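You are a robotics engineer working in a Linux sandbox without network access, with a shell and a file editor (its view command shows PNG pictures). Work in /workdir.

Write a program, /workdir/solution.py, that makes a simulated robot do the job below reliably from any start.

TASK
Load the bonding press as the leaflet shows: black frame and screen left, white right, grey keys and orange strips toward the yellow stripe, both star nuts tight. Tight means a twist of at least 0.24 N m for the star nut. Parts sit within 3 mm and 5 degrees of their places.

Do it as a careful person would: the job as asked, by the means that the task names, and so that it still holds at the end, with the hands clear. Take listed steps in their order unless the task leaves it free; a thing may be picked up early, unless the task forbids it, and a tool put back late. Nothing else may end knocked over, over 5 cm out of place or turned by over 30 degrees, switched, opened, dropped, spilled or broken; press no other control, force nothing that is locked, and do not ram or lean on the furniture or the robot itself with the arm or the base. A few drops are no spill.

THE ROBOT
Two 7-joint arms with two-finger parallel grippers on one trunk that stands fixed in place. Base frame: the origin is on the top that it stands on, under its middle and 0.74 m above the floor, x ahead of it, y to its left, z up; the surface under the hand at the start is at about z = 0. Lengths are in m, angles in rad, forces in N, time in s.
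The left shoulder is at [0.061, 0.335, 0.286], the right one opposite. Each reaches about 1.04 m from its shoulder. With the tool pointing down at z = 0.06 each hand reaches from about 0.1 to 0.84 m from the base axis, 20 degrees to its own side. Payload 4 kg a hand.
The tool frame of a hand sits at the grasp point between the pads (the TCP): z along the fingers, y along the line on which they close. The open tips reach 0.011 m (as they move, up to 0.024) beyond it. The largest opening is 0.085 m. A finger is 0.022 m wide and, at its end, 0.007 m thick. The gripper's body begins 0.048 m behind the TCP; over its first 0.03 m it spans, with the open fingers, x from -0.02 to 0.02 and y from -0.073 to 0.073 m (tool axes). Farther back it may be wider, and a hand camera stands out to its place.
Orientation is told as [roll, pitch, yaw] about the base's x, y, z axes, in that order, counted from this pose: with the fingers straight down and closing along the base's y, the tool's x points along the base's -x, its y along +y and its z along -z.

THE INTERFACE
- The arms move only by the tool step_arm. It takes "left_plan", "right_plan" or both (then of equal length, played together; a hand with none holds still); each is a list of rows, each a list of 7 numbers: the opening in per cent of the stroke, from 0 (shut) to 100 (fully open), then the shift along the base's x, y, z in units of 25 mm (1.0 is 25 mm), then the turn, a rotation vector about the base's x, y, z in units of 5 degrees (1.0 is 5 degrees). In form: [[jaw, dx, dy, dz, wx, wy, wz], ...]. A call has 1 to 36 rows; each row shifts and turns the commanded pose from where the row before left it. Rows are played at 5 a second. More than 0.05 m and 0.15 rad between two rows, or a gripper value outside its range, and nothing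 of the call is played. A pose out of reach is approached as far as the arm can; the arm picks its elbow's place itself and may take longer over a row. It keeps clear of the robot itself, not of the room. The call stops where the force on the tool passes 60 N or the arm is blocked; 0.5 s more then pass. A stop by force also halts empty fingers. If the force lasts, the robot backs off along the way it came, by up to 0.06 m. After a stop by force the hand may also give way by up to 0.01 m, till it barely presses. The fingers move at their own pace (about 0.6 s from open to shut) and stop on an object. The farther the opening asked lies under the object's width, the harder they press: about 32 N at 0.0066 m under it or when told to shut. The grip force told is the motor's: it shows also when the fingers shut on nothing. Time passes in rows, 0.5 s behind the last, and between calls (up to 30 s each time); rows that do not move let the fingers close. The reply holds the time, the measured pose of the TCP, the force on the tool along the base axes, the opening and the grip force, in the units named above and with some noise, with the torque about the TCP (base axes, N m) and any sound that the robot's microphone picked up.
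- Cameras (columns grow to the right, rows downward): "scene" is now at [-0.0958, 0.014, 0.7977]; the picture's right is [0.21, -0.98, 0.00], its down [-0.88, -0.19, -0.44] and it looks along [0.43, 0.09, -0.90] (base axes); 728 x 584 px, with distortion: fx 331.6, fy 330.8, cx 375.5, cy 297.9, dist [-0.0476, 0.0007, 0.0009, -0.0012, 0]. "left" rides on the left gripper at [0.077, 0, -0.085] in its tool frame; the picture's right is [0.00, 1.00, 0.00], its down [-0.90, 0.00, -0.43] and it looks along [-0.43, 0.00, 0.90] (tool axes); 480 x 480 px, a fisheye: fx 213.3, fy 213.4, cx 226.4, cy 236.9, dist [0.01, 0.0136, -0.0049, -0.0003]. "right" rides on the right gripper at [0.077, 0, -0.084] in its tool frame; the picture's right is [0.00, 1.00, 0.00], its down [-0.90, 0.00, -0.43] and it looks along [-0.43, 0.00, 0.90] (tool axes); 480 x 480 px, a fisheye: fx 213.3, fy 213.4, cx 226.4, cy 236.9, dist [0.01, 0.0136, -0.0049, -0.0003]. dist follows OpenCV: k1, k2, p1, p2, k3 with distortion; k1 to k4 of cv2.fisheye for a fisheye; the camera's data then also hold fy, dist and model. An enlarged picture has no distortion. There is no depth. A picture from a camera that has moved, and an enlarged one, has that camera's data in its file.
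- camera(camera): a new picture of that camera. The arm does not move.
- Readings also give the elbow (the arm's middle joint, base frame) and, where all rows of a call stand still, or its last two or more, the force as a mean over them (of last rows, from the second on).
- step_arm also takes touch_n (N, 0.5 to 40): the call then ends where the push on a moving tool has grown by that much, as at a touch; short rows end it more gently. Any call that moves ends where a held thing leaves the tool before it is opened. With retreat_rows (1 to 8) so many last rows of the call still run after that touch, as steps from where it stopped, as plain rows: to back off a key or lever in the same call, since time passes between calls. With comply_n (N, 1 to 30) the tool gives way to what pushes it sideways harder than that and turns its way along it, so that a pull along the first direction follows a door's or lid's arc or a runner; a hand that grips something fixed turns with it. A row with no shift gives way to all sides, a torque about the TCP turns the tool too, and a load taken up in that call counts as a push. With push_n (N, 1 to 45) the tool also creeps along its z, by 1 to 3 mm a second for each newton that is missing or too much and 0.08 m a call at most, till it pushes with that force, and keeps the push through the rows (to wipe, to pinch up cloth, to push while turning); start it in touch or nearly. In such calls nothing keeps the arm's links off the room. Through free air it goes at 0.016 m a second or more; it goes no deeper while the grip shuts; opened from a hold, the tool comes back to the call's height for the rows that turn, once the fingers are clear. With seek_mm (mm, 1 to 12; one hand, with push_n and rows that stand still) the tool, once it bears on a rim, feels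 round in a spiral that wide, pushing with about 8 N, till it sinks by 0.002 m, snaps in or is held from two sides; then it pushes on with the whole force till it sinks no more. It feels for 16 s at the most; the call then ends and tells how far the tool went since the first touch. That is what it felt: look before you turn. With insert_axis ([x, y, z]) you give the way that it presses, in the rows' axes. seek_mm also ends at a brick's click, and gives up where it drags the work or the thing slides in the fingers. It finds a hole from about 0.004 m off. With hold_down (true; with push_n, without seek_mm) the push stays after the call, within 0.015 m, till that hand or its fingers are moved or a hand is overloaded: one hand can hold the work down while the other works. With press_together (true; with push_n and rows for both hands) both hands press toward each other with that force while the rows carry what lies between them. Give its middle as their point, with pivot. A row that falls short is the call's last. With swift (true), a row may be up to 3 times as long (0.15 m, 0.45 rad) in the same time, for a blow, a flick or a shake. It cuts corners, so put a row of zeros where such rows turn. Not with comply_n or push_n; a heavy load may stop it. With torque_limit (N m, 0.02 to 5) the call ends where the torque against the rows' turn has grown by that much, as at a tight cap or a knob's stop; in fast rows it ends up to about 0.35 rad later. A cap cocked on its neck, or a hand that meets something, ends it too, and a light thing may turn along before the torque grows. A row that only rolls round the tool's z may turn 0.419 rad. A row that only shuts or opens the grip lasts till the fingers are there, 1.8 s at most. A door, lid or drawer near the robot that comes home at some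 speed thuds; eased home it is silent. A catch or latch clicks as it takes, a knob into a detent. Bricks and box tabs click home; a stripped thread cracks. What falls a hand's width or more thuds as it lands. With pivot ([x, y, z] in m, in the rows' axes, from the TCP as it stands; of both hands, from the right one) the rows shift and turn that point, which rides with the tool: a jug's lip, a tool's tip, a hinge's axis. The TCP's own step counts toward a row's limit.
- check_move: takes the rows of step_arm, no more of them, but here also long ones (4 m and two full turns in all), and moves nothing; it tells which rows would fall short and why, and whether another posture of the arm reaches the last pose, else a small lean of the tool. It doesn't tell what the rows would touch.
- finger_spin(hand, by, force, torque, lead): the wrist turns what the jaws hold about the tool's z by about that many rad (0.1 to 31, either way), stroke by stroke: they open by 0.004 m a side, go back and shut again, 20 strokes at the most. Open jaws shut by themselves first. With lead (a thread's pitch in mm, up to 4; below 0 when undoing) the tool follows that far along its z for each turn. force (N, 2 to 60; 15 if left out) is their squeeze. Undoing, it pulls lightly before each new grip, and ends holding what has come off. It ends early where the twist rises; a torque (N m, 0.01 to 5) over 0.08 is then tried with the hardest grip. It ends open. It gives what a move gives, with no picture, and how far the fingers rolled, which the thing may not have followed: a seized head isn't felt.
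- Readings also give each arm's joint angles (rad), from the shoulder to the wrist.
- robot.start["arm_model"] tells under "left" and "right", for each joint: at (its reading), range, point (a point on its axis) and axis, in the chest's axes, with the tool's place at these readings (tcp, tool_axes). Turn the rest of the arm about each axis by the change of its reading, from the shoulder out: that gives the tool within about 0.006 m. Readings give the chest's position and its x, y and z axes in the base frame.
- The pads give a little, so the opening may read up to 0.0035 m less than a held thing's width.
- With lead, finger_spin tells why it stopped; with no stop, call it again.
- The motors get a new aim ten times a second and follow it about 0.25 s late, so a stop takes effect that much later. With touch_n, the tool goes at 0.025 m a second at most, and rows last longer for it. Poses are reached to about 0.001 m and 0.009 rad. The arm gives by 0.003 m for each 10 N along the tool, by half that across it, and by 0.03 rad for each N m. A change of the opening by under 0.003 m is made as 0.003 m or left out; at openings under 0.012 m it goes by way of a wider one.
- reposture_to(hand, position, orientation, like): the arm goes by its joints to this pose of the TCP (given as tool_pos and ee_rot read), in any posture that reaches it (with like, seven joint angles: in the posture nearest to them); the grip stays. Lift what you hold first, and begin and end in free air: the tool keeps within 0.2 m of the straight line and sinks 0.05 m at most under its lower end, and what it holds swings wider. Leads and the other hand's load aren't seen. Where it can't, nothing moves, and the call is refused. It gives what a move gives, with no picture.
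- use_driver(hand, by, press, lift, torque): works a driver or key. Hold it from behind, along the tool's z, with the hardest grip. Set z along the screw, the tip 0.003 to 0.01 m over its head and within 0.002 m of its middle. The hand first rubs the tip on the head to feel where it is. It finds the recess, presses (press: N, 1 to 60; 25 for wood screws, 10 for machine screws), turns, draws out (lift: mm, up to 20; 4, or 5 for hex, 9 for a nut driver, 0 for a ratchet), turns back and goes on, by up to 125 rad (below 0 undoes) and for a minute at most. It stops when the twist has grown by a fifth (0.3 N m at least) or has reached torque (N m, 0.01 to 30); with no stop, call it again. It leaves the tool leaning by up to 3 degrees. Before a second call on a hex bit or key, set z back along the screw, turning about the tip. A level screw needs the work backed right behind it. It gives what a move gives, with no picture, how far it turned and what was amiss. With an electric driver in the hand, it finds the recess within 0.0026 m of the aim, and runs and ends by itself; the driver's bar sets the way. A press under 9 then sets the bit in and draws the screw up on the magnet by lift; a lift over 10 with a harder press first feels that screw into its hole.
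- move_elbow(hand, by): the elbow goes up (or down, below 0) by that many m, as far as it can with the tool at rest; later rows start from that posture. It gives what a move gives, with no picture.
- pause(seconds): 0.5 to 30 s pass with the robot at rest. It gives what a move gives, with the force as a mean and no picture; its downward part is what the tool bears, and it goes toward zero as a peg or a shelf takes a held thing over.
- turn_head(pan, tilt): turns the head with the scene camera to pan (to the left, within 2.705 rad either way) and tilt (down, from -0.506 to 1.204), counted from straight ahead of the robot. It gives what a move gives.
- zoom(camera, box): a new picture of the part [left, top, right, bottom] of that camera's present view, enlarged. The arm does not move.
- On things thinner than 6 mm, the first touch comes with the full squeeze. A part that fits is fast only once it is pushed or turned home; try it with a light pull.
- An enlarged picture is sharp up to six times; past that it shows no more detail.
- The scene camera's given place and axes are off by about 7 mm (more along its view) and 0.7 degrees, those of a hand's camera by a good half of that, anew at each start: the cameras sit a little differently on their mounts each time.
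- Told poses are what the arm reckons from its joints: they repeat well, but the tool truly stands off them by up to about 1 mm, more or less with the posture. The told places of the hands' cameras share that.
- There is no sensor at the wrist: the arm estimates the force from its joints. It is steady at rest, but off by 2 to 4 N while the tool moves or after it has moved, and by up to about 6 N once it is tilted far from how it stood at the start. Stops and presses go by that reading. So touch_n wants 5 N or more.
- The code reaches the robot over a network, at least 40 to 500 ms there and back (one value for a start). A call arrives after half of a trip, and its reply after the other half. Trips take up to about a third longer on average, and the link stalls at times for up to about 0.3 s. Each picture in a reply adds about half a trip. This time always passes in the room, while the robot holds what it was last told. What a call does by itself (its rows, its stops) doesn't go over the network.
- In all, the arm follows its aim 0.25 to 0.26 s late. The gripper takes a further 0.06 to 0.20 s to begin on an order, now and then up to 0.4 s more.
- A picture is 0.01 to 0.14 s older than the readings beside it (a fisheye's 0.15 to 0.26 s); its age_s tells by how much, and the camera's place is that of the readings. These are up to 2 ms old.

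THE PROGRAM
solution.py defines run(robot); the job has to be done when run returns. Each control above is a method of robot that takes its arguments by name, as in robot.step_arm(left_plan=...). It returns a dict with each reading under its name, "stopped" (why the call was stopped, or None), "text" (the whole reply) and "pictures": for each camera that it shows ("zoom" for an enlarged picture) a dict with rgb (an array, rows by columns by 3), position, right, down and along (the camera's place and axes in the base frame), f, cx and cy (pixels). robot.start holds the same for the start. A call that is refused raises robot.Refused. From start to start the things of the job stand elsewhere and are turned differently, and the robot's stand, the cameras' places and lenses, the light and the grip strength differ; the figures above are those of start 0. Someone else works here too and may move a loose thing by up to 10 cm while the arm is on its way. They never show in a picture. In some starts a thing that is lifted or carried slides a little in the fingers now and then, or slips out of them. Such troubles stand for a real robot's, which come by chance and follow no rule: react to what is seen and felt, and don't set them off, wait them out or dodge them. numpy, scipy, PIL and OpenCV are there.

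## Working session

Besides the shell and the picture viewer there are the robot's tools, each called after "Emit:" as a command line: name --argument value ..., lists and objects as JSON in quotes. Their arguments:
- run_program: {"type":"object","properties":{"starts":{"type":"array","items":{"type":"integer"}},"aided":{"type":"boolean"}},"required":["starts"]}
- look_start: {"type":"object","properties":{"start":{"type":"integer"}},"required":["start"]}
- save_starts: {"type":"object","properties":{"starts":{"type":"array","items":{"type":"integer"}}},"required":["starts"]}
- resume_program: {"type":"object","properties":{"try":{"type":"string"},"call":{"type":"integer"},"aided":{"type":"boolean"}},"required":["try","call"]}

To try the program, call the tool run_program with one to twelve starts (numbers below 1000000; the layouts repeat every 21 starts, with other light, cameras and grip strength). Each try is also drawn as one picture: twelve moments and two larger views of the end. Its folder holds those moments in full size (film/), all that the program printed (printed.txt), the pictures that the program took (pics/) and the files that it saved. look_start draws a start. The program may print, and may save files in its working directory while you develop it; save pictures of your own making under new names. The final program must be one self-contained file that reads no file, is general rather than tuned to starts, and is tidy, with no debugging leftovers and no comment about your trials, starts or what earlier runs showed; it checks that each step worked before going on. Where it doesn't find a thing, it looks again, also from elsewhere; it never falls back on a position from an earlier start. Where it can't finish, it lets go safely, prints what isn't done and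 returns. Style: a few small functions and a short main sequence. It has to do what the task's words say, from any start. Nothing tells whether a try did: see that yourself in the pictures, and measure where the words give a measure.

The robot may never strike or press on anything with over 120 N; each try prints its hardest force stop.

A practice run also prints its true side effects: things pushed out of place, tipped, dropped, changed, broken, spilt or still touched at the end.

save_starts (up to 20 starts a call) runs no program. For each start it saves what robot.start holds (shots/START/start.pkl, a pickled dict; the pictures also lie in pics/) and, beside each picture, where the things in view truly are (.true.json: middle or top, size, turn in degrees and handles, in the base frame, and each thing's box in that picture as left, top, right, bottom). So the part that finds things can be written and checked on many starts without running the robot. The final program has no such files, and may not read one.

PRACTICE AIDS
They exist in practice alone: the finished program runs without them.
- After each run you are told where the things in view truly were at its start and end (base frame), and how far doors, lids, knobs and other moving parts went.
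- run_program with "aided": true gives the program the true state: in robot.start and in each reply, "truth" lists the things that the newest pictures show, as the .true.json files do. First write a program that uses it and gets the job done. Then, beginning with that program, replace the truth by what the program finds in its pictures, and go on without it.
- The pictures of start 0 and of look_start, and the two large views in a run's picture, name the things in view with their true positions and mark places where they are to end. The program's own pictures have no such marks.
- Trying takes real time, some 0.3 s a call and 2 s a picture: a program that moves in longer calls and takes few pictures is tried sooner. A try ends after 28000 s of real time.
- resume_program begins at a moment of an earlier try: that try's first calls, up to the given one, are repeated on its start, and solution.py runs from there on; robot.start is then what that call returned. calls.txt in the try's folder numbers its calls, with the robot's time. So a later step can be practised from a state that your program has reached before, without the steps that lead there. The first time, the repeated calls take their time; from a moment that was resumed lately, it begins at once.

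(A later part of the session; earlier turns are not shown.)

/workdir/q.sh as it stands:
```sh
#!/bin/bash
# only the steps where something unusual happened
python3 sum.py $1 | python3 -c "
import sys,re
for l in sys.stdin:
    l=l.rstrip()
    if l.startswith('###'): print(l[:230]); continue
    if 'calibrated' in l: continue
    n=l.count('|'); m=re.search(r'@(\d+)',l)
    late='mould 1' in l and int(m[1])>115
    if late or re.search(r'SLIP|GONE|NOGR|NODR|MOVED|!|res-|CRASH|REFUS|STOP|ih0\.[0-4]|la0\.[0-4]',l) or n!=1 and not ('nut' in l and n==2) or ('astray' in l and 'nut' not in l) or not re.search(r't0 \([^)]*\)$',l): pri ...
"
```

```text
truly, at the end (base frame, m): alignment mould middle [0.258, -0.098, 0.03], turned -90.0 degrees; black phone frame middle [0.258, -0.098, 0.027], turned -90.0 degrees; black front screen middle [0.258, -0.098, 0.031], turned -90.0 degrees; silicone pad middle [0.259, -0.097, 0.035], turned -90.0 degrees; pressure block middle [0.259, -0.098, 0.048], turned 90.0 degrees; alignment mould middle [0.258, -0.202, 0.03], turned 90.0 degrees; white phone frame middle [0.258, -0.202, 0.027], turned -90.0 degrees; white front screen middle [0.258, -0.201, 0.031], turned -90.0 degrees; silicone pad middle [0.259, -0.201, 0.035], turned -90.0 degrees; pressure block middle [0.258, -0.202, 0.048], turned -90.0 degrees; bridge bar middle [0.258, -0.151, 0.064], turned -90.0 degrees; star nut middle [0.258, -0.028, 0.08], turned 62.0 degrees; star nut middle [0.258, -0.272, 0.08], turned 121.0 degrees; ribbed screen rest middle [0.235, 0.139, 0.007], turned -92.0 degrees; ribbed mat rest middle [0.211, -0.402, 0.007], turned -108.0 degrees; sealed cragfil carton middle [0.617, -0.585, 0.052], turned -92.0 degrees
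-> True q=0.74/10 #147 truth ? [31.9, 31.9, 31.9, 31.9, 31.0, 31.0, 31.0]
      jaws 42: width 41.8 squeeze 0.1 z 102.1 F [0.6, 0.5, -0.3] tq before -0.03
 [581] look_at <nut [ 258.75 -271.15   69.75  151.07   -0.01    0.02]> -> view q=0.77/2 #148 truth ?
 [583] sight -> [ 258.11 -148.99    0.38    0.03    0.01   -0.  ] q=0.77/1 #148
 [583] inspect -> seated truth ? lies [  0.57   0.23  -0.64 -28.96   0.    -0.02]
The press is loaded and both nuts are tight.
END [1390.0, 585] real 692 s cpu 43
=============================================================================================================================================================================================================================================================================================================================================================================================================================================================================================================================================================================================================================================================================================================================================================================================================================================================================================================================================================================================================================================================================================================================================================================================================================================================================================================================================================================================================================================================================================================================================================================================================================================================================================================================================================================================================================================================================================================================================================================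===================================================================================================

start 72: the program ran to its end; ended at 1271 s after 560 calls; force stops 0; side effects: none; picture: runs/046_start72/film.png
truly, at the start (base frame, m): alignment mould middle [0.207, 0.413, 0.014], turned 176.0 degrees; black phone frame middle [0.205, 0.165, 0.017], turned -86.0 degrees; black front screen middle [0.345, 0.268, 0.016], turned 94.0 degrees; silicone pad middle [0.193, -0.278, 0.017], turned -82.0 degrees; pressure block middle [0.407, -0.268, 0.01], turned -97.0 degrees; alignment mould middle [0.228, -0.546, 0.014], turned 165.0 degrees; white phone frame middle [0.199, 0.258, 0.017], turned 94.0 degrees; white front screen middle [0.351, 0.174, 0.016], turned -86.0 degrees; silicone pad middle [0.207, -0.371, 0.017], turned -82.0 degrees; pressure block middle [0.367, -0.356, 0.01], turned -96.0 degrees; bridge bar middle [0.415, -0.05, 0.006], turned -91.0 degrees; star nut middle [0.326, 0.367, 0.01], turned 113.0 degrees; star nut middle [0.35, -0.502, 0.01], turned -141.0 degrees; press leaflet middle [0.601, -0.057, 0.133], turned -86.0 degrees; sealed ampelvo carton middle [0.611, 0.26, 0.051], turned -92.0 degrees; ribbed screen rest middle [0.272, 0.216, 0.007], turned -86.0 degrees
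truly, at the end (base frame, m): alignment mould middle [0.258, 0.002, 0.03], turned 90.0 degrees; black phone frame middle [0.258, 0.002, 0.027], turned -90.0 degrees; black front screen middle [0.258, 0.002, 0.031], turned -90.0 degrees; silicone pad middle [0.258, 0.002, 0.035], turned -90.0 degrees; pressure block middle [0.258, 0.002, 0.048], turned -89.0 degrees; alignment mould middle [0.258, -0.102, 0.03], turned -90.0 degrees; white phone frame middle [0.258, -0.102, 0.027], turned -90.0 degrees; white front screen middle [0.258, -0.102, 0.031], turned -90.0 degrees; silicone pad middle [0.259, -0.101, 0.035], turned -90.0 degrees; pressure block middle [0.259, -0.102, 0.048], turned -90.0 degrees; bridge bar middle [0.258, -0.05, 0.064], turned -90.0 degrees; star nut middle [0.258, 0.072, 0.08], turned 0.0 degrees; star nut middle [0.258, -0.172, 0.08], turned -119.0 degrees; ribbed screen rest middle [0.272, 0.216, 0.007], turned -86.0 degrees; ribbed mat rest middle [0.2, -0.324, 0.007], turned -82.0 degrees; sealed cragfil carton middle [0.617, -0.485, 0.052], turned -93.0 degrees
re 0.52
 [550] resists -> True q=0.67/10 #138 truth ? [33.3, 31.1, 31.1, 31.1]
      jaws 42: width 42.4 squeeze 0.0 z 99.6 F [-0.1, 0.4, 0.3] tq before -0.07
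 [555] look_at <nut [ 256.63 -171.45   69.29  151.07    0.      0.  ]> -> view q=0.71/108 #139 truth ?
 [557] sight -> [256.47 -49.66   0.61  -0.01   0.    -0.01] q=0.61/1 #139
 [557] inspect -> seated truth ? lies [  0.17   0.6   -1.33 -28.93  -0.     0.  ]
The press is loaded and both nuts are tight.
END [1271.3, 560] real 672 s cpu 52
================================================================================================================================================================================================================================================================================================================================================================================================================================================================================================================================================================================================================================================================================================================================================================================================================================================================================================================================================================================================================================================================================================================================================================================================================================================================================================================================================================================================================================================================================================================================================================================================================================================================================================================================================================================================================================================================================================================================================================================================================================================================================

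start 70: the program ran to its end; ended at 1461 s after 619 calls; force stops 0; side effects: none; picture: runs/046_start70/film.png
truly, at the start (base frame, m): alignment mould middle [0.225, 0.313, 0.014], turned 82.0 degrees; black phone frame middle [0.152, 0.044, 0.017], turned -85.0 degrees; black front screen middle [0.29, 0.149, 0.016], turned 95.0 degrees; silicone pad middle [0.203, -0.374, 0.017], turned -85.0 degrees; pressure block middle [0.36, -0.351, 0.01], turned 100.0 degrees; alignment mould middle [0.183, -0.623, 0.014], turned 60.0 degrees; white phone frame middle [0.145, 0.138, 0.017], turned 95.0 degrees; white front screen middle [0.298, 0.055, 0.016], turned -85.0 degrees; silicone pad middle [0.212, -0.467, 0.017], turned -85.0 degrees; pressure block middle [0.457, -0.468, 0.01], turned -87.0 degrees; bridge bar middle [0.418, -0.159, 0.006], turned -104.0 degrees; star nut middle [0.366, 0.298, 0.01], turned -114.0 degrees; star nut middle [0.399, -0.598, 0.01], turned 140.0 degrees; sealed cragfil carton middle [0.617, -0.585, 0.052], turned -93.0 degrees; sealed cragfil carton middle [0.621, -0.455, 0.052], turned -89.0 degrees; sealed cragfil carton middle [0.623, -0.71, 0.052], turned -88.0 degrees
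truly, at the end (base frame, m): alignment mould middle [0.258, -0.098, 0.03], turned 90.0 degrees; black phone frame middle [0.258, -0.098, 0.027], turned -90.0 degrees; black front screen middle [0.258, -0.098, 0.031], turned -90.0 degrees; silicone pad middle [0.259, -0.098, 0.035], turned -90.0 degrees; pressure block middle [0.259, -0.099, 0.048], turned 90.0 degrees; alignment mould middle [0.258, -0.202, 0.03], turned 90.0 degrees; white phone frame middle [0.259, -0.202, 0.027], turned -90.0 degrees; white front screen middle [0.259, -0.202, 0.031], turned -90.0 degrees; silicone pad middle [0.259, -0.201, 0.035], turned -90.0 degrees; pressure block middle [0.258, -0.203, 0.048], turned 90.0 degrees; bridge bar middle [0.258, -0.15, 0.064], turned -90.0 degrees; star nut middle [0.258, -0.028, 0.08], turned 173.0 degrees; star nut middle [0.258, -0.272, 0.08], turned 111.0 degrees; ribbed mat rest middle [0.208, -0.42, 0.007], turned -85.0 degrees; sealed cragfil carton middle [0.617, -0.585, 0.052], turned -93.0 degrees; ribbed screen rest middle [0.218, 0.096, 0.007], turned -85.0 degrees
5 #154 truth ? [28.6, 28.6, 28.6, 28.6, 22.8, 22.7, 22.7, 21.2, 21.3, 21.2, 21.2]
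      jaws 42: width 41.6 squeeze 0.0 z 104.3 F [0.9, 0.0, 1.4] tq before 0.06
 [615] look_at <nut [ 258.23 -272.05   70.27   81.15    0.      0.01]> -> view q=0.91/1 #155 truth ?
 [617] sight -> [ 257.86 -149.63    0.77   -0.16    0.01    0.01] q=0.76/1 #155
 [617] inspect -> seated truth ? lies [ 0.7  -0.01 -0.48 21.31  0.01 -0.01]
The press is loaded and both nuts are tight.
END [1461.1, 619] real 698 s cpu 52
===============================================================================================================================================================================================================================================================================================================================================================================================================================================================================================================================================================================================================================================================================================================================================================================================================================================================================================================================================================================================================================================================================================================================================================================================================================================================================================================================================================================================================================================================================================================================================================================================================================================================================================================================================================================================================================================================================================================================================================================================================================================================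=================

start 71: the program ran to its end; ended at 1427 s after 600 calls; force stops 0; side effects: none; picture: runs/046_start71/film.png
truly, at the start (base frame, m): alignment mould middle [0.292, 0.336, 0.014], turned -157.0 degrees; black phone frame middle [0.139, 0.058, 0.017], turned -91.0 degrees; black front screen middle [0.287, 0.15, 0.016], turned 89.0 degrees; silicone pad middle [0.201, -0.385, 0.017], turned -93.0 degrees; pressure block middle [0.38, -0.674, 0.01], turned 116.0 degrees; alignment mould middle [0.079, -0.65, 0.014], turned 50.0 degrees; white phone frame middle [0.141, 0.152, 0.017], turned 89.0 degrees; white front screen middle [0.285, 0.056, 0.016], turned -91.0 degrees; silicone pad middle [0.195, -0.479, 0.017], turned -93.0 degrees; pressure block middle [0.357, -0.447, 0.01], turned -77.0 degrees; bridge bar middle [0.398, -0.106, 0.006], turned -90.0 degrees; star nut middle [0.404, 0.279, 0.01], turned -30.0 degrees; star nut middle [0.314, -0.569, 0.01], turned -168.0 degrees; press leaflet middle [0.552, -0.156, 0.133], turned -85.0 degrees; sealed cragfil carton middle [0.617, -0.585, 0.052], turned -93.0 degrees; sealed ampelvo carton middle [0.611, 0.16, 0.051], turned -92.0 degrees
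truly, at the end (base frame, m): alignment mould middle [0.258, -0.098, 0.03], turned -90.0 degrees; black phone frame middle [0.258, -0.098, 0.027], turned -90.0 degrees; black front screen middle [0.258, -0.098, 0.031], turned -90.0 degrees; silicone pad middle [0.259, -0.097, 0.035], turned -90.0 degrees; pressure block middle [0.258, -0.201, 0.048], turned -90.0 degrees; alignment mould middle [0.258, -0.202, 0.03], turned 90.0 degrees; white phone frame middle [0.259, -0.202, 0.027], turned -90.0 degrees; white front screen middle [0.258, -0.202, 0.031], turned -90.0 degrees; silicone pad middle [0.258, -0.201, 0.035], turned -90.0 degrees; pressure block middle [0.259, -0.098, 0.048], turned -90.0 degrees; bridge bar middle [0.258, -0.151, 0.064], turned -90.0 degrees; star nut middle [0.258, -0.028, 0.08], turned -118.0 degrees; star nut middle [0.258, -0.272, 0.08], turned -176.0 degrees; ribbed mat rest middle [0.198, -0.432, 0.007], turned -93.0 degrees; ribbed screen rest middle [0.21, 0.104, 0.007], turned -91.0 degrees; sealed cragfil carton middle [0.617, -0.585, 0.052], turned -93.0 degrees
sists -> True q=0.71/10 #148 truth ? [34.9, 34.8, 34.9, 34.0, 34.1, 34.1]
      jaws 42: width 42.4 squeeze 0.0 z 103.8 F [-0.7, 2.9, -1.2] tq before 0.08
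 [596] look_at <nut [ 257.82 -270.87   69.41  154.1     0.      0.02]> -> view q=0.74/2 #149 truth ?
 [598] sight -> [ 257.16 -149.09    0.46    0.23    0.     -0.  ] q=0.72/1 #149
 [598] inspect -> seated truth ? lies [  0.16   0.62  -1.06 -26.13  -0.    -0.01]
The press is loaded and both nuts are tight.
END [1426.9, 600] real 706 s cpu 48
================================================================================================================================================================================================================================================================================================================================================================================================================================================================================================================================================================================================================================================================================================================================================================================================================================================================================================================================================================================================================================================================================================================================================================================================================================================================================================================================================================================================================================================================================================================================================================================================================================================================================================================================================================================================================================================================================================================================================================================================================================================================================

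start 107: the program ran to its end; ended at 1366 s after 626 calls; force stops 0; side effects: none; picture: runs/046_start107/film.png
truly, at the start (base frame, m): alignment mould middle [0.229, 0.351, 0.014], turned -108.0 degrees; black phone frame middle [0.197, 0.068, 0.017], turned -78.0 degrees; black front screen middle [0.321, 0.19, 0.016], turned 102.0 degrees; silicone pad middle [0.192, -0.35, 0.017], turned -81.0 degrees; pressure block middle [0.392, -0.355, 0.01], turned -92.0 degrees; alignment mould middle [0.106, -0.602, 0.014], turned -124.0 degrees; white phone frame middle [0.178, 0.16, 0.017], turned 102.0 degrees; white front screen middle [0.34, 0.098, 0.016], turned -78.0 degrees; silicone pad middle [0.207, -0.443, 0.017], turned -81.0 degrees; pressure block middle [0.373, -0.69, 0.01], turned -8.0 degrees; bridge bar middle [0.414, -0.15, 0.006], turned -84.0 degrees; star nut middle [0.448, 0.265, 0.01], turned 83.0 degrees; star nut middle [0.259, -0.557, 0.01], turned 41.0 degrees; sealed cragfil carton middle [0.621, -0.455, 0.052], turned -89.0 degrees; sealed cragfil carton middle [0.617, -0.585, 0.052], turned -92.0 degrees; press leaflet middle [0.589, -0.156, 0.133], turned -87.0 degrees
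truly, at the end (base frame, m): alignment mould middle [0.258, -0.098, 0.03], turned -90.0 degrees; black phone frame middle [0.258, -0.099, 0.027], turned -90.0 degrees; black front screen middle [0.259, -0.098, 0.031], turned -90.0 degrees; silicone pad middle [0.259, -0.098, 0.035], turned -90.0 degrees; pressure block middle [0.259, -0.099, 0.048], turned -90.0 degrees; alignment mould middle [0.258, -0.202, 0.03], turned -90.0 degrees; white phone frame middle [0.258, -0.203, 0.027], turned -90.0 degrees; white front screen middle [0.257, -0.203, 0.031], turned -90.0 degrees; silicone pad middle [0.259, -0.202, 0.035], turned -90.0 degrees; pressure block middle [0.258, -0.202, 0.048], turned 90.0 degrees; bridge bar middle [0.258, -0.151, 0.064], turned -90.0 degrees; star nut middle [0.258, -0.028, 0.08], turned -9.0 degrees; star nut middle [0.258, -0.272, 0.08], turned 48.0 degrees; ribbed screen rest middle [0.256, 0.128, 0.007], turned -78.0 degrees; sealed cragfil carton middle [0.617, -0.585, 0.052], turned -92.0 degrees; sealed ampelvo carton middle [0.619, 0.29, 0.051], turned -88.0 degrees
[617] resists -> True q=0.76/10 #155 truth ? [22.4, 22.4, 22.4, 18.3, 18.4, 18.3]
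      jaws 42: width 42.6 squeeze 0.1 z 105.5 F [1.6, -0.3, 0.0] tq before 0.1
 [622] look_at <nut [ 258.26 -271.77   69.75  138.41    0.      0.01]> -> view q=0.73/2 #156 truth ?
 [624] sight -> [ 258.17 -149.91   -0.07   -0.07   -0.     -0.01] q=0.76/1 #156
 [624] inspect -> seated truth ? lies [ 0.25  0.53 -0.19 18.48  0.01 -0.  ]
The press is loaded and both nuts are tight.
END [1366.2, 626] real 673 s cpu 50
===============================================================================================================================================================================================================================================================================================================================================================================================================================================================================================================================================================================================================================================================================================================================================================================================================================================================================================================================================================================================================================================================================================================================================================================================================================================================================================================================================================================================================================================================================================================================================================================================================================================================================================================================================================================================================================================================================================================================================================================================================================================================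=================

start 97: the program ran to its end; ended at 1476 s after 634 calls; force stops 0; side effects: none; picture: runs/046_start97/film.png
truly, at the start (base frame, m): alignment mould middle [0.202, 0.555, 0.014], turned 23.0 degrees; black phone frame middle [0.207, 0.3, 0.017], turned -93.0 degrees; black front screen middle [0.357, 0.386, 0.016], turned 87.0 degrees; silicone pad middle [0.12, -0.099, 0.017], turned -75.0 degrees; pressure block middle [0.372, -0.113, 0.01], turned -96.0 degrees; alignment mould middle [0.27, -0.375, 0.014], turned -111.0 degrees; white phone frame middle [0.211, 0.393, 0.017], turned 87.0 degrees; white front screen middle [0.352, 0.292, 0.016], turned -93.0 degrees; silicone pad middle [0.145, -0.189, 0.017], turned -75.0 degrees; pressure block middle [0.337, -0.194, 0.01], turned -89.0 degrees; bridge bar middle [0.338, 0.077, 0.006], turned -90.0 degrees; star nut middle [0.386, 0.491, 0.01], turned -11.0 degrees; star nut middle [0.385, -0.271, 0.01], turned 167.0 degrees; sealed ampelvo carton middle [0.561, 0.41, 0.051], turned -92.0 degrees; sealed ampelvo carton middle [0.569, 0.54, 0.051], turned -88.0 degrees; press leaflet middle [0.558, 0.113, 0.133], turned -88.0 degrees
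truly, at the end (base frame, m): alignment mould middle [0.208, 0.152, 0.03], turned -90.0 degrees; black phone frame middle [0.208, 0.152, 0.027], turned -90.0 degrees; black front screen middle [0.207, 0.152, 0.031], turned -90.0 degrees; silicone pad middle [0.208, 0.153, 0.035], turned -90.0 degrees; pressure block middle [0.207, 0.152, 0.048], turned -90.0 degrees; alignment mould middle [0.208, 0.048, 0.03], turned -90.0 degrees; white phone frame middle [0.209, 0.048, 0.027], turned -90.0 degrees; white front screen middle [0.209, 0.048, 0.031], turned -90.0 degrees; silicone pad middle [0.209, 0.047, 0.035], turned -90.0 degrees; pressure block middle [0.209, 0.048, 0.048], turned -90.0 degrees; bridge bar middle [0.207, 0.099, 0.064], turned -90.0 degrees; star nut middle [0.208, 0.222, 0.08], turned -60.0 degrees; star nut middle [0.208, -0.022, 0.08], turned 179.0 degrees; sealed cragfil carton middle [0.567, -0.335, 0.052], turned -93.0 degrees; sealed ampelvo carton middle [0.569, 0.54, 0.051], turned -88.0 degrees; sealed ampelvo carton middle [0.565, 0.665, 0.051], turned -90.0 degrees
resists -> True q=0.87/15 #154 truth ? [37.8, 37.8, 37.8, 37.8, 29.2, 29.2, 29.2, 28.6]
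      jaws 42: width 42.0 squeeze 0.0 z 101.7 F [-1.1, -0.2, -1.2] tq before -0.03
 [629] look_at <nut [208.2  -22.06  69.6  148.57   0.01  -0.01]> -> view q=0.68/108 #155 truth ?
 [631] sight -> [208.52 100.33   0.45  -0.28   0.01  -0.  ] q=0.74/1 #155
 [631] inspect -> seated truth ? lies [ 0.28  0.01 -0.85 28.85 -0.02  0.  ]
The press is loaded and both nuts are tight.
END [1475.5, 634] real 734 s cpu 65
=====================================================================================================================================================================================================================================================================================================================================================================================================================================================================================================================================================================================================================================================================================================================================================================================================================================================================================================================================================================================================================================================================================================================================================================================================================================================================================================================================================================================================================================================================================================================================================================================================================================================================================================================================================================================================================================================================================================================================================================================================================================================================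===========

start 102: the program ran to its end; ended at 1501 s after 587 calls; force stops 0; side effects: none; picture: runs/046_start102/film.png
truly, at the start (base frame, m): alignment mould middle [0.29, 0.359, 0.014], turned -7.0 degrees; black phone frame middle [0.163, 0.094, 0.017], turned -92.0 degrees; black front screen middle [0.313, 0.182, 0.016], turned 88.0 degrees; silicone pad middle [0.226, -0.357, 0.017], turned -108.0 degrees; pressure block middle [0.388, -0.344, 0.01], turned 86.0 degrees; alignment mould middle [0.278, -0.64, 0.014], turned 37.0 degrees; white phone frame middle [0.167, 0.188, 0.017], turned 88.0 degrees; white front screen middle [0.309, 0.089, 0.016], turned -92.0 degrees; silicone pad middle [0.196, -0.447, 0.017], turned -108.0 degrees; pressure block middle [0.418, -0.479, 0.01], turned -179.0 degrees; bridge bar middle [0.385, -0.126, 0.006], turned -82.0 degrees; star nut middle [0.431, 0.179, 0.01], turned 154.0 degrees; star nut middle [0.469, -0.616, 0.01], turned 97.0 degrees; sealed cragfil carton middle [0.621, -0.455, 0.052], turned -89.0 degrees; sealed cragfil carton middle [0.617, -0.585, 0.052], turned -92.0 degrees; ribbed mat rest middle [0.211, -0.402, 0.007], turned -108.0 degrees
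truly, at the end (base frame, m): alignment mould middle [0.258, -0.098, 0.03], turned -90.0 degrees; black phone frame middle [0.258, -0.097, 0.027], turned -90.0 degrees; black front screen middle [0.259, -0.097, 0.031], turned -90.0 degrees; silicone pad middle [0.258, -0.097, 0.035], turned -90.0 degrees; pressure block middle [0.259, -0.098, 0.048], turned 90.0 degrees; alignment mould middle [0.258, -0.202, 0.03], turned 90.0 degrees; white phone frame middle [0.259, -0.202, 0.027], turned -90.0 degrees; white front screen middle [0.258, -0.202, 0.031], turned -90.0 degrees; silicone pad middle [0.259, -0.201, 0.035], turned -90.0 degrees; pressure block middle [0.258, -0.201, 0.048], turned -90.0 degrees; bridge bar middle [0.258, -0.151, 0.064], turned -90.0 degrees; star nut middle [0.258, -0.028, 0.08], turned 57.0 degrees; star nut middle [0.258, -0.272, 0.08], turned 117.0 degrees; ribbed screen rest middle [0.235, 0.139, 0.007], turned -92.0 degrees; ribbed mat rest middle [0.211, -0.402, 0.007], turned -108.0 degrees; sealed cragfil carton middle [0.617, -0.585, 0.052], turned -92.0 degrees
resists -> True q=0.75/10 #148 truth ? [27.8, 27.8, 27.8, 28.0, 27.0, 27.0, 27.0]
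      jaws 42: width 42.0 squeeze 0.0 z 102.4 F [-2.5, 0.3, 0.3] tq before 0.0
 [583] look_at <nut [ 258.39 -271.69   70.11  147.2    -0.01    0.04]> -> view q=0.75/2 #149 truth ?
 [585] sight -> [ 257.37 -149.6     0.43    0.19    0.01   -0.01] q=0.81/1 #149
 [585] inspect -> seated truth ? lies [ 0.61  0.3  -0.34 27.02  0.03 -0.01]
The press is loaded and both nuts are tight.
END [1500.5, 587] real 735 s cpu 44
===============================================================================================================================================================================================================================================================================================================================================================================================================================================================================================================================================================================================================================================================================================================================================================================================================================================================================================================================================================================================================================================================================================================================================================================================================================================================================================================================================================================================================================================================================================================================================================================================================================================================================================================================================================================================================================================================================================================================================================================================================================================================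=================

start 68: the program ran to its end; ended at 1362 s after 650 calls; force stops 0; side effects: none; picture: runs/046_start68/film.png
truly, at the start (base frame, m): alignment mould middle [0.179, 0.524, 0.014], turned -146.0 degrees; black phone frame middle [0.215, 0.259, 0.017], turned -90.0 degrees; black front screen middle [0.36, 0.354, 0.016], turned 90.0 degrees; silicone pad middle [0.219, -0.162, 0.017], turned -101.0 degrees; pressure block middle [0.446, -0.073, 0.01], turned -9.0 degrees; alignment mould middle [0.251, -0.442, 0.014], turned -42.0 degrees; white phone frame middle [0.214, 0.353, 0.017], turned 90.0 degrees; white front screen middle [0.361, 0.26, 0.016], turned -90.0 degrees; silicone pad middle [0.202, -0.254, 0.017], turned -101.0 degrees; pressure block middle [0.428, -0.245, 0.01], turned -101.0 degrees; bridge bar middle [0.372, 0.057, 0.006], turned -88.0 degrees; star nut middle [0.455, 0.508, 0.01], turned 151.0 degrees; star nut middle [0.37, -0.367, 0.01], turned -73.0 degrees; press leaflet middle [0.612, 0.063, 0.133], turned -93.0 degrees; sealed cragfil carton middle [0.621, -0.255, 0.052], turned -89.0 degrees; ribbed screen rest middle [0.284, 0.307, 0.007], turned -90.0 degrees
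truly, at the end (base frame, m): alignment mould middle [0.258, 0.102, 0.03], turned 90.0 degrees; black phone frame middle [0.258, 0.102, 0.027], turned -90.0 degrees; black front screen middle [0.258, 0.102, 0.031], turned -90.0 degrees; silicone pad middle [0.259, 0.102, 0.035], turned -90.0 degrees; pressure block middle [0.259, 0.103, 0.048], turned 90.0 degrees; alignment mould middle [0.258, -0.002, 0.03], turned -90.0 degrees; white phone frame middle [0.258, -0.002, 0.027], turned -90.0 degrees; white front screen middle [0.259, -0.002, 0.031], turned -90.0 degrees; silicone pad middle [0.259, -0.001, 0.035], turned -90.0 degrees; pressure block middle [0.259, -0.001, 0.048], turned -90.0 degrees; bridge bar middle [0.258, 0.05, 0.064], turned -90.0 degrees; star nut middle [0.258, 0.172, 0.08], turned 52.0 degrees; star nut middle [0.258, -0.072, 0.08], turned -70.0 degrees; ribbed screen rest middle [0.284, 0.307, 0.007], turned -90.0 degrees; ribbed mat rest middle [0.211, -0.208, 0.007], turned -101.0 degrees; sealed cragfil carton middle [0.617, -0.385, 0.052], turned -93.0 degrees
esists -> True q=0.81/15 #157 truth ? [36.5, 36.5, 36.5, 36.5, 21.0, 21.1, 21.1, 20.2, 20.2]
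      jaws 42: width 41.6 squeeze 0.1 z 103.2 F [0.1, 1.3, -1.5] tq before 0.01
 [645] look_at <nut [257.78 -73.06  69.85  80.25  -0.01  -0.  ]> -> view q=0.81/2 #158 truth ?
 [647] sight -> [258.28  49.55   0.39  -0.05  -0.01   0.01] q=0.79/1 #158
 [647] inspect -> seated truth ? lies [-0.37 -0.2  -0.51 20.3   0.    0.  ]
The press is loaded and both nuts are tight.
END [1362.1, 650] real 697 s cpu 56
==========================================================================================================================================================================================================================================================================================================================================================================================================================================================================================================================================================================================================================================================================================================================================================================================================================================================================================================================================================================================================================================================================================================================================================================================================================================================================================================================================================================================================================================================================================================================================================================================================================================================================================================================================================================================================================================================================================================================================================================================================================================================================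======

start 69: the program ran to its end; ended at 1253 s after 623 calls; force stops 0; side effects: none; picture: runs/046_start69/film.png
truly, at the start (base frame, m): alignment mould middle [0.176, 0.649, 0.014], turned 106.0 degrees; black phone frame middle [0.213, 0.385, 0.017], turned -88.0 degrees; black front screen middle [0.356, 0.484, 0.016], turned 92.0 degrees; silicone pad middle [0.197, -0.099, 0.017], turned -103.0 degrees; pressure block middle [0.347, -0.081, 0.01], turned -92.0 degrees; alignment mould middle [0.249, -0.365, 0.014], turned -161.0 degrees; white phone frame middle [0.21, 0.479, 0.017], turned 92.0 degrees; white front screen middle [0.359, 0.39, 0.016], turned -88.0 degrees; silicone pad middle [0.177, -0.19, 0.017], turned -103.0 degrees; pressure block middle [0.369, -0.217, 0.01], turned -89.0 degrees; bridge bar middle [0.37, 0.145, 0.006], turned -92.0 degrees; star nut middle [0.398, 0.641, 0.01], turned -101.0 degrees; star nut middle [0.436, -0.309, 0.01], turned -4.0 degrees; press leaflet middle [0.61, 0.171, 0.133], turned -93.0 degrees; sealed cragfil carton middle [0.621, -0.155, 0.052], turned -89.0 degrees; ribbed mat rest middle [0.187, -0.144, 0.007], turned -103.0 degrees
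truly, at the end (base frame, m): alignment mould middle [0.258, 0.202, 0.03], turned 90.0 degrees; black phone frame middle [0.258, 0.202, 0.027], turned -90.0 degrees; black front screen middle [0.258, 0.202, 0.031], turned -90.0 degrees; silicone pad middle [0.258, 0.202, 0.035], turned -90.0 degrees; pressure block middle [0.259, 0.202, 0.048], turned -90.0 degrees; alignment mould middle [0.258, 0.098, 0.03], turned -90.0 degrees; white phone frame middle [0.259, 0.098, 0.027], turned -90.0 degrees; white front screen middle [0.259, 0.099, 0.031], turned -90.0 degrees; silicone pad middle [0.259, 0.099, 0.035], turned -91.0 degrees; pressure block middle [0.259, 0.098, 0.048], turned -90.0 degrees; bridge bar middle [0.258, 0.151, 0.064], turned -90.0 degrees; star nut middle [0.258, 0.272, 0.08], turned 118.0 degrees; star nut middle [0.258, 0.028, 0.08], turned -4.0 degrees; ribbed screen rest middle [0.281, 0.434, 0.007], turned -88.0 degrees; ribbed mat rest middle [0.187, -0.144, 0.007], turned -103.0 degrees; sealed ampelvo carton middle [0.619, 0.59, 0.051], turned -88.0 degrees
ists -> True q=0.87/10 #155 truth ? [29.8, 29.7, 29.8, 29.8, 29.8, 26.0, 26.0, 26.0, 26.0]
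      jaws 42: width 42.2 squeeze 0.0 z 99.3 F [-1.3, -2.2, -0.1] tq before -0.04
 [619] look_at <nut [258.03  27.87  70.1   86.13  -0.01  -0.  ]> -> view q=0.93/1 #156 truth ?
 [621] sight -> [258.   150.87   0.42  -0.21   0.01  -0.01] q=0.80/1 #156
 [621] inspect -> seated truth ? lies [ 0.45 -0.61 -0.35 26.33 -0.02  0.01]
The press is loaded and both nuts are tight.
END [1252.7, 623] real 658 s cpu 56
========================================================================================================================================================================================================================================================================================================================================================================================================================================================================================================================================================================================================================================================================================================================================================================================================================================================================================================================================================================================================================================================================================================================================================================================================================================================================================================================================================================================================================================================================================================================================================================================================================================================================================================================================================================================================================================================================================================================================================================================================================================================================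========

start 73: the program ran to its end; ended at 1474 s after 610 calls; force stops 0; side effects: none; picture: runs/046_start73/film.png
truly, at the start (base frame, m): alignment mould middle [0.259, 0.528, 0.014], turned -149.0 degrees; black phone frame middle [0.25, 0.275, 0.017], turned -92.0 degrees; black front screen middle [0.4, 0.363, 0.016], turned 88.0 degrees; silicone pad middle [0.206, -0.176, 0.017], turned -85.0 degrees; pressure block middle [0.372, -0.189, 0.01], turned -97.0 degrees; alignment mould middle [0.397, -0.407, 0.014], turned -83.0 degrees; white phone frame middle [0.254, 0.369, 0.017], turned 88.0 degrees; white front screen middle [0.396, 0.269, 0.016], turned -92.0 degrees; silicone pad middle [0.213, -0.27, 0.017], turned -85.0 degrees; pressure block middle [0.437, -0.299, 0.01], turned 97.0 degrees; bridge bar middle [0.434, 0.032, 0.006], turned -90.0 degrees; star nut middle [0.463, 0.508, 0.01], turned 87.0 degrees; star nut middle [0.22, -0.452, 0.01], turned -141.0 degrees; press leaflet middle [0.606, 0.041, 0.133], turned -88.0 degrees; sealed cragfil carton middle [0.621, -0.255, 0.052], turned -89.0 degrees; ribbed screen rest middle [0.322, 0.319, 0.007], turned -92.0 degrees
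truly, at the end (base frame, m): alignment mould middle [0.258, 0.102, 0.03], turned 90.0 degrees; black phone frame middle [0.258, 0.102, 0.027], turned -90.0 degrees; black front screen middle [0.258, 0.102, 0.031], turned -90.0 degrees; silicone pad middle [0.258, 0.103, 0.035], turned -90.0 degrees; pressure block middle [0.259, 0.103, 0.048], turned -90.0 degrees; alignment mould middle [0.258, -0.002, 0.03], turned -90.0 degrees; white phone frame middle [0.258, -0.002, 0.027], turned -90.0 degrees; white front screen middle [0.259, -0.001, 0.031], turned -90.0 degrees; silicone pad middle [0.259, -0.001, 0.035], turned -90.0 degrees; pressure block middle [0.259, -0.001, 0.048], turned 90.0 degrees; bridge bar middle [0.258, 0.051, 0.064], turned -90.0 degrees; star nut middle [0.258, 0.172, 0.08], turned -3.0 degrees; star nut middle [0.258, -0.072, 0.08], turned -125.0 degrees; ribbed screen rest middle [0.322, 0.319, 0.007], turned -92.0 degrees; ribbed mat rest middle [0.21, -0.223, 0.007], turned -85.0 degrees; sealed cragfil carton middle [0.617, -0.385, 0.052], turned -92.0 degrees
uth ? [31.9, 31.9, 31.9, 31.9, 32.0, 25.9, 25.9, 25.9, 25.9, 25.3, 25.3, 25.3, 25.3, 25.3]
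      jaws 42: width 41.6 squeeze 0.1 z 102.6 F [0.2, -1.7, -0.2] tq before -0.04
 [605] look_at <nut [256.83 -72.47  70.13  85.32  -0.    -0.03]> -> view q=0.90/1 #155 truth ?
 [607] sight -> [257.12  50.14   0.18   0.3   -0.02   0.02] q=0.78/1 #155
 [607] inspect -> seated truth ? lies [-0.9  -0.18 -0.02 25.02 -0.   -0.02]
The press is loaded and both nuts are tight.
END [1473.5, 610] real 707 s cpu 51
========================================================================================================================================================================================================================================================================================================================================================================================================================================================================================================================================================================================================================================================================================================================================================================================================================================================================================================================================================================================================================================================================================================================================================================================================================================================================================================================================================================================================================================================================================================================================================================================================================================================================================================================================================================================================================================================================================================================================================================================================================================================================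========
```

```bash
cd /workdir && ./q.sh 046
```

```text
### runs/046_start102 ['The press is loaded and both nuts are tight.', 'END [1500.5, 587] real 735 s cpu 44']
 mould 1 @80 |L11/t-25 s-0.3 OK ? (-0.3 -0.1 -0.0)
 mould -1 @114 |R4/t-10 s0.4 OK ? (0.2 0.0 0.2)
 black frame 1 @147 |R8/t-0 s0.3 OK ? (-0.1 -0.1 -0.2)
 white frame -1 @179 |L37/t-20 s0.2 OK ? (0.1 -0.4 -0.2)
 black screen 1 @213 |L3/t-0 s0.1 OK ? (0.3 0.1 0.5) OK ? (0.2 0.8 0.2)
 white screen -1 @258 |L3/t-0 s0.6 OK ? (-0.2 -0.9 1.1) OK ? (0.1 0.2 0.2)
 pad 1 @300 |R21/t-20 s-0.5 OK ? (-0.7 0.6 -0.6)
 pad -1 @334 |R17/t-20 s-0.3 OK ? (0.3 0.3 -0.4)
 block 1 @366 |R2/t-0 s0.1 OK ? (0.4 -0.4 0.1)
 block -1 @398 |R4/t-10 s0.9 OK ? (-1.4 0.6 -0.7)
 bar 0 @431 |L0/t-0 s-0.2 OK ? (-1.0 -0.1 -0.2)
 nut 1 @464 |L0/t-0 s-0.4 spin spin spin res+ OK ? (0.7 -0.2 0.2)
 nut -1 @506 |R2/t5 s0.9 astray |L3/t-0 s0.2 spin spin spin res+ OK ? (0.6 0.3 -0.3)
### runs/046_start107 ['The press is loaded and both nuts are tight.', 'END [1366.2, 626] real 673 s cpu 50']
 mould 1 @81 |L11/t-25 GONE found@92 |L7/t-15 s-0.4 OK ? (-0.5 0.3 -0.3)
 mould -1 @124 |R5/t-10 SLIP@138 found@147 |R6/t-15 s0.6 OK ? (-0.0 0.0 0.6)
 black frame 1 @178 |L0/t-0 s0.5 OK ? (-0.3 -0.4 -0.2)
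 white frame -1 @211 |L34/t-20 s0.5 OK ? (0.1 -0.6 0.0)
 black screen 1 @245 |L4/t-0 s-0.6 OK ? (0.2 -0.2 0.7) OK ? (0.4 0.5 0.5)
 white screen -1 @291 |L4/t-0 s-1.0 OK ? (0.2 -0.2 1.3) OK ? (-0.7 -0.0 0.5)
 pad 1 @333 |L26/t-5 s-0.3 OK ? (-1.3 -0.3 -1.2)
 pad -1 @365 |R22/t-25 s-0.3 OK ? (-0.2 -0.4 -0.2)
 block 1 @399 |R2/t-0 s0.1 OK ? (-0.1 -0.3 -0.3)
 block -1 @431 |R4/t-10 s1.1 OK ? (-1.1 0.0 -0.6)
 bar 0 @464 |L2/t-0 s-0.4 OK ? (-1.4 0.1 -0.4)
 nut 1 @498 |L0/t-0 s-0.5 spin spin spin res+ OK ? (0.6 0.0 -0.5)
 nut -1 @545 |R0/t-0 s0.2 astray |L3/t-0 s0.0 spin spin spin res+ OK ? (0.2 0.5 -0.2)
### runs/046_start68 ['The press is loaded and both nuts are tight.', 'END [1362.1, 650] real 697 s cpu 56']
 mould 1 @79 |L8/t-20 SLIP@92 found@101 |L8/t-20 s-0.5 OK ? (0.1 0.5 -0.5)
 mould -1 @132 |R13/t-25 GONE found@147 |R9/t-20 s-1.0 OK ? (0.2 -0.6 -0.6)
 black frame 1 @181 |R7/t-0 s0.6 OK ? (0.0 0.5 0.7)
 white frame -1 @213 |L44/t-15 s0.5 OK ? (0.8 0.4 -0.5)
 black screen 1 @248 |L4/t-0 s-0.3 OK ? (0.2 -0.0 0.3) OK ? (0.1 -0.5 0.5)
 white screen -1 @293 |L3/t-0 s-0.0 OK ? (0.1 -0.0 0.3) OK ? (-0.4 -0.7 0.1)
 pad 1 @336 |L6/t-0 s-0.1 OK ? (0.5 -0.7 -0.1)
 pad -1 @368 |R25/t-30 s1.4 OK ? (-1.4 0.3 -1.1)
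 block 1 @404 |R10/t20/drag |R12/t-0 s0.7 OK ? (0.3 0.8 0.4)
 block -1 @451 |R1/t-0 SLIP@464 found@472 |R0/t-0 s0.2 OK ? (0.1 0.6 0.1)
 bar 0 @503 |L0/t-0/drag |L0/t-0 s-0.1 OK ? (-1.2 0.3 0.4)
 nut 1 @550 |L3/t-0 s0.4 spin spin spin res+ OK ? (0.4 -0.5 0.1)
 nut -1 @597 |R0/t-0 s0.3 spin spin spin res+ OK ? (-0.4 -0.2 -0.5)
### runs/046_start69 ['The press is loaded and both nuts are tight.', 'END [1252.7, 623] real 658 s cpu 56']
 mould 1 @69 |L5/t-10 s-0.2 OK ? (0.1 0.2 -0.0)
 mould -1 @100 |R13/t-30 ih0.57#37 s-0.5 OK ? (-0.3 -0.5 -0.1)
 black frame 1 @134 |L21/t-25 s1.0 OK ? (-0.3 0.1 0.1)
 white frame -1 @167 |L25/t-10 s0.2 OK ? (0.1 0.3 -0.1)
 black screen 1 @202 |L14/t5 SLIP@216 found@225 |L9/t-10 s-0.6 OK ? (0.6 -0.9 0.9) OK ? (0.5 0.3 0.6)
 white screen -1 @266 |L3/t-0 s-1.1 OK ? (0.6 -0.3 0.2) OK ? (0.0 -0.2 0.2)
 pad 1 @308 |R7/t-0 s-0.2 OK ? (0.1 0.5 -0.3)
 pad -1 @341 |R29/t-35 s-0.4 OK ? (0.0 0.3 -0.5)
 block 1 @373 |R2/t-0 s0.9 OK ? (0.5 0.2 0.1)
 block -1 @405 |R1/t-0 MOVED |R1/t-0 s0.4 OK ? (0.4 -0.6 -0.0)
 bar 0 @442 |R0/t-0/drag |R0/t-0 s-0.8 OK ? (1.0 -0.1 0.1)
 nut 1 @489 |L0/t-0 GONE found@504 |L48/t15 s-0.4 astray |R3/t-0 s0.6 spin spin spin res+ OK ? (0.9 0.6 0.1)
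 nut -1 @579 |R0/t-0 s0.2 spin spin spin res+ OK ? (0.5 -0.6 -0.3)
### runs/046_start70 ['The press is loaded and both nuts are tight.', 'END [1461.1, 619] real 698 s cpu 52']
 mould 1 @83 |L11/t-25 s-0.9 OK ? (0.4 0.3 -0.6)
 mould -1 @117 |R5/t-10 s0.0 OK ? (-0.2 -0.3 -0.5)
 black frame 1 @151 |L1/t-0 s0.2 OK ? (-0.0 -0.3 0.0)
 white frame -1 @184 |L35/t-20 s0.6 OK ? (0.4 0.4 -0.0)
 black screen 1 @218 |L4/t-0 s-0.6 OK ? (0.2 -0.2 0.6) OK ? (-0.1 0.2 1.0)
 white screen -1 @263 |L3/t-0 s-0.5 OK ? (-1.0 0.0 0.4) OK ? (0.1 -0.9 0.1)
 pad 1 @305 |R25/t-25 s-0.2 OK ? (-0.2 -0.3 -0.2)
 pad -1 @339 |R16/t-20 s-0.8 OK ? (0.6 0.3 -0.3)
 block 1 @371 |R2/t-0 s0.3 OK ? (-0.1 -0.5 -0.2)
 block -1 @403 |R6/t-10 s0.6 astray |L3/t-0 OK ? (-1.2 -0.2 0.5)
 bar 0 @451 |R5/t-0 s0.5 OK ? (-0.5 0.1 0.4)
 nut 1 @484 |L0/t-0 s0.2 spin spin spin res+ OK ? (0.4 -0.2 0.4)
 nut -1 @534 |R0/t-0 ih0.58#142 s0.2 astray |L3/t-0 s-0.2 spin spin spin res+ OK ? (0.7 -0.0 -0.5)
### runs/046_start71 ['The press is loaded and both nuts are tight.', 'END [1426.9, 600] real 706 s cpu 48']
 mould 1 @71 |L9/t-20 s-0.7 OK ? (-0.7 -0.4 -0.4)
 mould -1 @103 |R5/t-10 GONE found@120 |R5/t-10 s-0.2 OK ? (0.1 -0.5 -0.1)
 black frame 1 @154 |L6/t-0 s0.8 OK ? (-0.2 0.1 0.1)
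 white frame -1 @187 |L37/t-20 s-0.1 OK ? (0.3 -0.3 -0.1)
 black screen 1 @221 |L3/t-0 s-0.8 OK ? (0.7 -0.0 0.8) OK ? (0.5 -0.3 0.2)
 white screen -1 @266 |L3/t-0 s0.0 OK ? (-1.0 -0.1 0.5) OK ? (0.1 0.5 -0.0)
 pad 1 @308 |R24/t-25 s-0.6 OK ? (0.5 0.9 -0.3)
 pad -1 @342 |R16/t-20 s-0.4 OK ? (0.2 0.6 -0.2)
 block 1 @374 |R3/t-0 s0.4 OK ? (0.3 -0.0 -0.2)
 block -1 @406 |R5/t-10 s0.1 OK ? (-1.0 0.4 0.0)
 bar 0 @442 |L0/t-0 s-0.3 OK ? (-1.5 -0.5 -0.2)
 nut 1 @475 |L0/t-0 s-0.2 spin spin spin spin res+ la0.6#131 OK ? (0.4 0.4 -0.2)
 nut -1 @518 |R0/t-0 s0.4 astray |L3/t-0 s-0.3 spin spin spin res+ OK ? (0.2 0.6 -1.1)
### runs/046_start72 ['The press is loaded and both nuts are tight.', 'END [1271.3, 560] real 672 s cpu 52']
 mould 1 @76 |L14/t-35 s-0.3 OK ? (-0.0 0.2 -0.4)
 mould -1 @108 |R2/t-5 s-0.3 OK ? (-0.2 -0.4 -0.6)
 black frame 1 @142 |R7/t-0 s1.1 OK ? (0.8 -0.1 0.7)
 white frame -1 @175 |L32/t-20 s0.5 OK ? (0.3 -0.3 0.2)
 black screen 1 @213 |L3/t-0 s-1.0 OK ? (-0.2 -0.1 0.9) OK ? (-0.9 0.9 0.7)
 white screen -1 @259 |L3/t-0 s-1.2 OK ? (0.8 0.2 1.0) OK ? (0.2 -0.0 0.9)
 pad 1 @302 |L14/t-0 s-0.4 OK ? (0.4 0.2 -0.1)
 pad -1 @334 |R24/t-25 s-1.0 OK ? (0.6 0.8 -0.3)
 block 1 @369 |R4/t5 s0.5 OK ? (-0.5 0.1 0.2)
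 block -1 @401 |R1/t-0 s0.5 OK ? (-0.2 -0.1 -0.1)
 bar 0 @433 |R0/t-0 s1.0 OK ? (-0.1 -0.4 0.8)
 nut 1 @465 |L6/t-0 s0.3 spin spin spin spin res+ OK ? (0.3 0.1 0.2)
 nut -1 @510 |R3/t-0 s-0.5 spin spin spin res+ OK ? (0.2 0.6 -1.3)
### runs/046_start73 ['The press is loaded and both nuts are tight.', 'END [1473.5, 610] real 707 s cpu 51']
 mould 1 @88 |L2/t5 s1.1 OK ? (0.2 0.4 0.2)
 mould -1 @119 |R1/t-0 s0.1 OK ? (-0.0 -0.1 -0.1)
 black frame 1 @153 |R7/t-0 s0.6 OK ? (0.1 0.6 0.1)
 white frame -1 @185 |L22/t-10 s0.5 OK ? (0.3 -0.1 -0.0)
 black screen 1 @222 |L4/t-0 s-0.4 OK ? (-0.4 -0.2 0.6) OK ? (0.0 -0.8 0.2)
 white screen -1 @268 |L3/t-0 s-0.4 OK ? (0.1 -0.4 0.3) OK ? (-0.1 0.5 0.2)
 pad 1 @311 |L6/t-0 s0.1 OK ? (-0.0 0.5 -0.4)
 pad -1 @344 |R20/t-25 s-1.4 OK ? (-0.3 0.7 -0.5)
 block 1 @379 |R2/t-0 s0.5 OK ? (0.5 0.3 0.1)
 block -1 @411 |R1/t-0 s0.6 OK ? (0.4 0.6 -0.2)
 bar 0 @443 |R8/t-0 s0.1 OK ? (0.9 -0.5 0.8)
 nut 1 @476 |L3/t-0 s0.1 spin spin spin res+ OK ? (0.7 -0.1 -0.2)
 nut -1 @525 |R7/t-15 s0.9 astray |R0/t-0 s-0.1 spin spin spin res+ OK ? (-0.9 -0.2 -0.0)
### runs/046_start76 ['The press is loaded and both nuts are tight.', 'END [1454.0, 644] real 724 s cpu 58']
 mould 1 @66 |L6/t-15 s-0.4 OK ? (0.1 0.5 -0.6)
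 mould -1 @99 |R7/t-15 s0.6 OK ? (0.3 -0.4 -0.1)
 black frame 1 @132 |R14/t-0 s0.3 OK ? (-0.0 0.4 0.0)
 white frame -1 @164 |L22/t-25 s0.6 astray |R12/t-0 astray s-0.0 OK ? (0.4 0.3 -0.1)
 black screen 1 @238 |L20/t5 SLIP@253 found@262 |R5/t-0 s-0.1 OK ? (0.0 1.0 1.4) OK ? (-0.1 -0.5 1.0)
 white screen -1 @303 |L4/t-0 s-1.1 OK ? (-0.2 -1.5 0.7) OK ? (-0.9 -0.0 -0.1)
 pad 1 @346 |R15/t-15 s-0.0 OK ? (0.4 0.3 -0.6)
 pad -1 @380 |R25/t-30 MOVED |L14/t-5 s-0.3 OK ? (0.7 -1.5 -0.2)
 block 1 @419 |R2/t-0 s1.0 OK ? (-0.3 0.7 0.4)
 block -1 @452 |R1/t-0 MOVED |R1/t-0 s0.6 OK ? (0.0 -0.7 0.2)
 bar 0 @489 |R0/t-0 s-0.5 OK ? (1.8 0.5 -0.4)
 nut 1 @521 |L0/t-0 s0.5 astray |R3/t-0 s-0.2 spin spin spin res+ OK ? (0.1 0.9 -0.6)
 nut -1 @600 |R0/t-0 s0.7 spin spin spin res+ OK ? (0.9 -0.1 0.4)
### runs/046_start81 ['The press is loaded and both nuts are tight.', 'END [1390.0, 585] real 692 s cpu 43']
 mould 1 @78 |L10/t-25 s-0.4 OK ? (-0.3 0.2 -0.5)
 mould -1 @110 |R5/t-10 s0.2 OK ? (0.3 -0.8 0.2)
 black frame 1 @145 |R8/t-0 s0.5 OK ? (-0.5 0.4 -0.4)
 white frame -1 @177 |L37/t-20 s0.8 OK ? (0.2 -0.3 -0.1)
 black screen 1 @212 |L4/t-0 s-1.3 OK ? (-0.3 -0.3 0.5) OK ? (0.1 -0.6 0.9)
 white screen -1 @257 |L3/t-0 s-0.6 OK ? (1.1 -1.4 1.6) OK ? (-0.4 0.7 0.3)
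 pad 1 @299 |R22/t-20 s-0.3 OK ? (-0.3 0.6 -0.6)
 pad -1 @333 |R16/t-20 s-0.4 OK ? (0.2 0.8 -0.6)
 block 1 @366 |R2/t-0 s0.5 OK ? (0.5 0.2 0.0)
 block -1 @398 |R4/t-10 s0.8 OK ? (-1.2 0.1 -0.3)
 bar 0 @430 |L0/t-0 s0.2 OK ? (-1.0 -0.2 0.7)
 nut 1 @463 |L0/t-0 s0.1 spin spin spin res+ OK ? (0.1 -0.3 0.3)
 nut -1 @505 |R2/t5 s0.6 astray |L3/t-0 s-0.3 spin spin spin res+ OK ? (0.6 0.2 -0.6)
### runs/046_start86 ['The press is loaded and both nuts are tight.', 'END [1320.9, 595] real 653 s cpu 40']
 mould 1 @75 |L11/t-25 s-0.6 OK ? (0.1 0.2 -0.1)
 mould -1 @107 |R5/t-10 s-0.1 OK ? (0.2 -0.3 0.3)
 black frame 1 @141 |L0/t-0 s0.5 OK ? (0.4 -0.2 -0.3)
 white frame -1 @174 |L34/t-20 s0.5 OK ? (0.1 -0.3 -0.0)
 black screen 1 @207 |L3/t-0 s-1.0 OK ? (-0.3 -0.1 0.2) OK ? (-0.0 0.2 0.2)
 white screen -1 @254 |L3/t-0 s-0.6 OK ? (-0.6 0.2 -0.0) OK ? (-0.9 0.3 -0.4)
 pad 1 @297 |L26/t-5 s-0.5 OK ? (0.5 -0.5 -0.3)
 pad -1 @329 |R20/t-25 s-0.8 OK ? (0.4 0.7 -0.4)
 block 1 @364 |R2/t-0 s0.2 OK ? (0.3 -0.1 -0.1)
 block -1 @396 |R4/t-10 s0.5 astray |L3/t-0 OK ? (0.2 -0.2 0.1)
 bar 0 @441 |L1/t-0 s0.3 OK ? (-0.9 0.1 0.8)
 nut 1 @473 |L0/t-0 s0.2 spin spin spin res+ OK ? (0.5 -0.1 0.1)
 nut -1 @515 |R0/t-0 s0.2 astray |L3/t-0 s-0.0 spin spin spin res+ OK ? (0.5 0.4 -0.5)
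### runs/046_start97 ['The press is loaded and both nuts are tight.', 'END [1475.5, 634] real 734 s cpu 65']
 mould 1 @66 |L6/t-15 s-0.1 OK ? (0.1 0.3 -0.5)
 mould -1 @100 |R7/t-15 s-1.0 OK ? (0.1 -0.2 -0.5)
 black frame 1 @135 |R16/t-0 s1.1 OK ? (0.2 0.4 0.4)
 white frame -1 @167 |L22/t-25 s0.3 astray |R12/t-0 astray s0.2 OK ? (0.4 0.4 -0.5)
 black screen 1 @241 |L20/t5 s-0.1 OK ? (0.1 0.0 0.2) OK ? (-0.3 -0.7 0.7)
 white screen -1 @288 |L4/t-0 s-0.6 OK ? (0.6 -0.5 0.1) OK ? (-0.0 -0.2 0.2)
 pad 1 @331 |R15/t-15 s-0.2 OK ? (0.2 0.8 -0.5)
 pad -1 @365 |R25/t-30 MOVED |L14/t-5 s-0.3 OK ? (0.5 -0.7 -0.2)
 block 1 @403 |R2/t-0 s0.4 OK ? (-0.5 -0.1 0.2)
 block -1 @436 |R1/t-0 MOVED |R1/t-0 s0.1 OK ? (0.1 -0.3 -0.9)
 bar 0 @473 |R0/t-0 s-1.0 OK ? (0.0 0.4 -0.5)
 nut 1 @505 |L0/t-0 s0.3 astray |R3/t-0 s-0.4 spin spin spin res+ OK ? (0.5 0.6 -0.6)
 nut -1 @584 |R0/t-0 s-0.3 spin spin spin res+ OK ? (0.3 0.0 -0.8)
```

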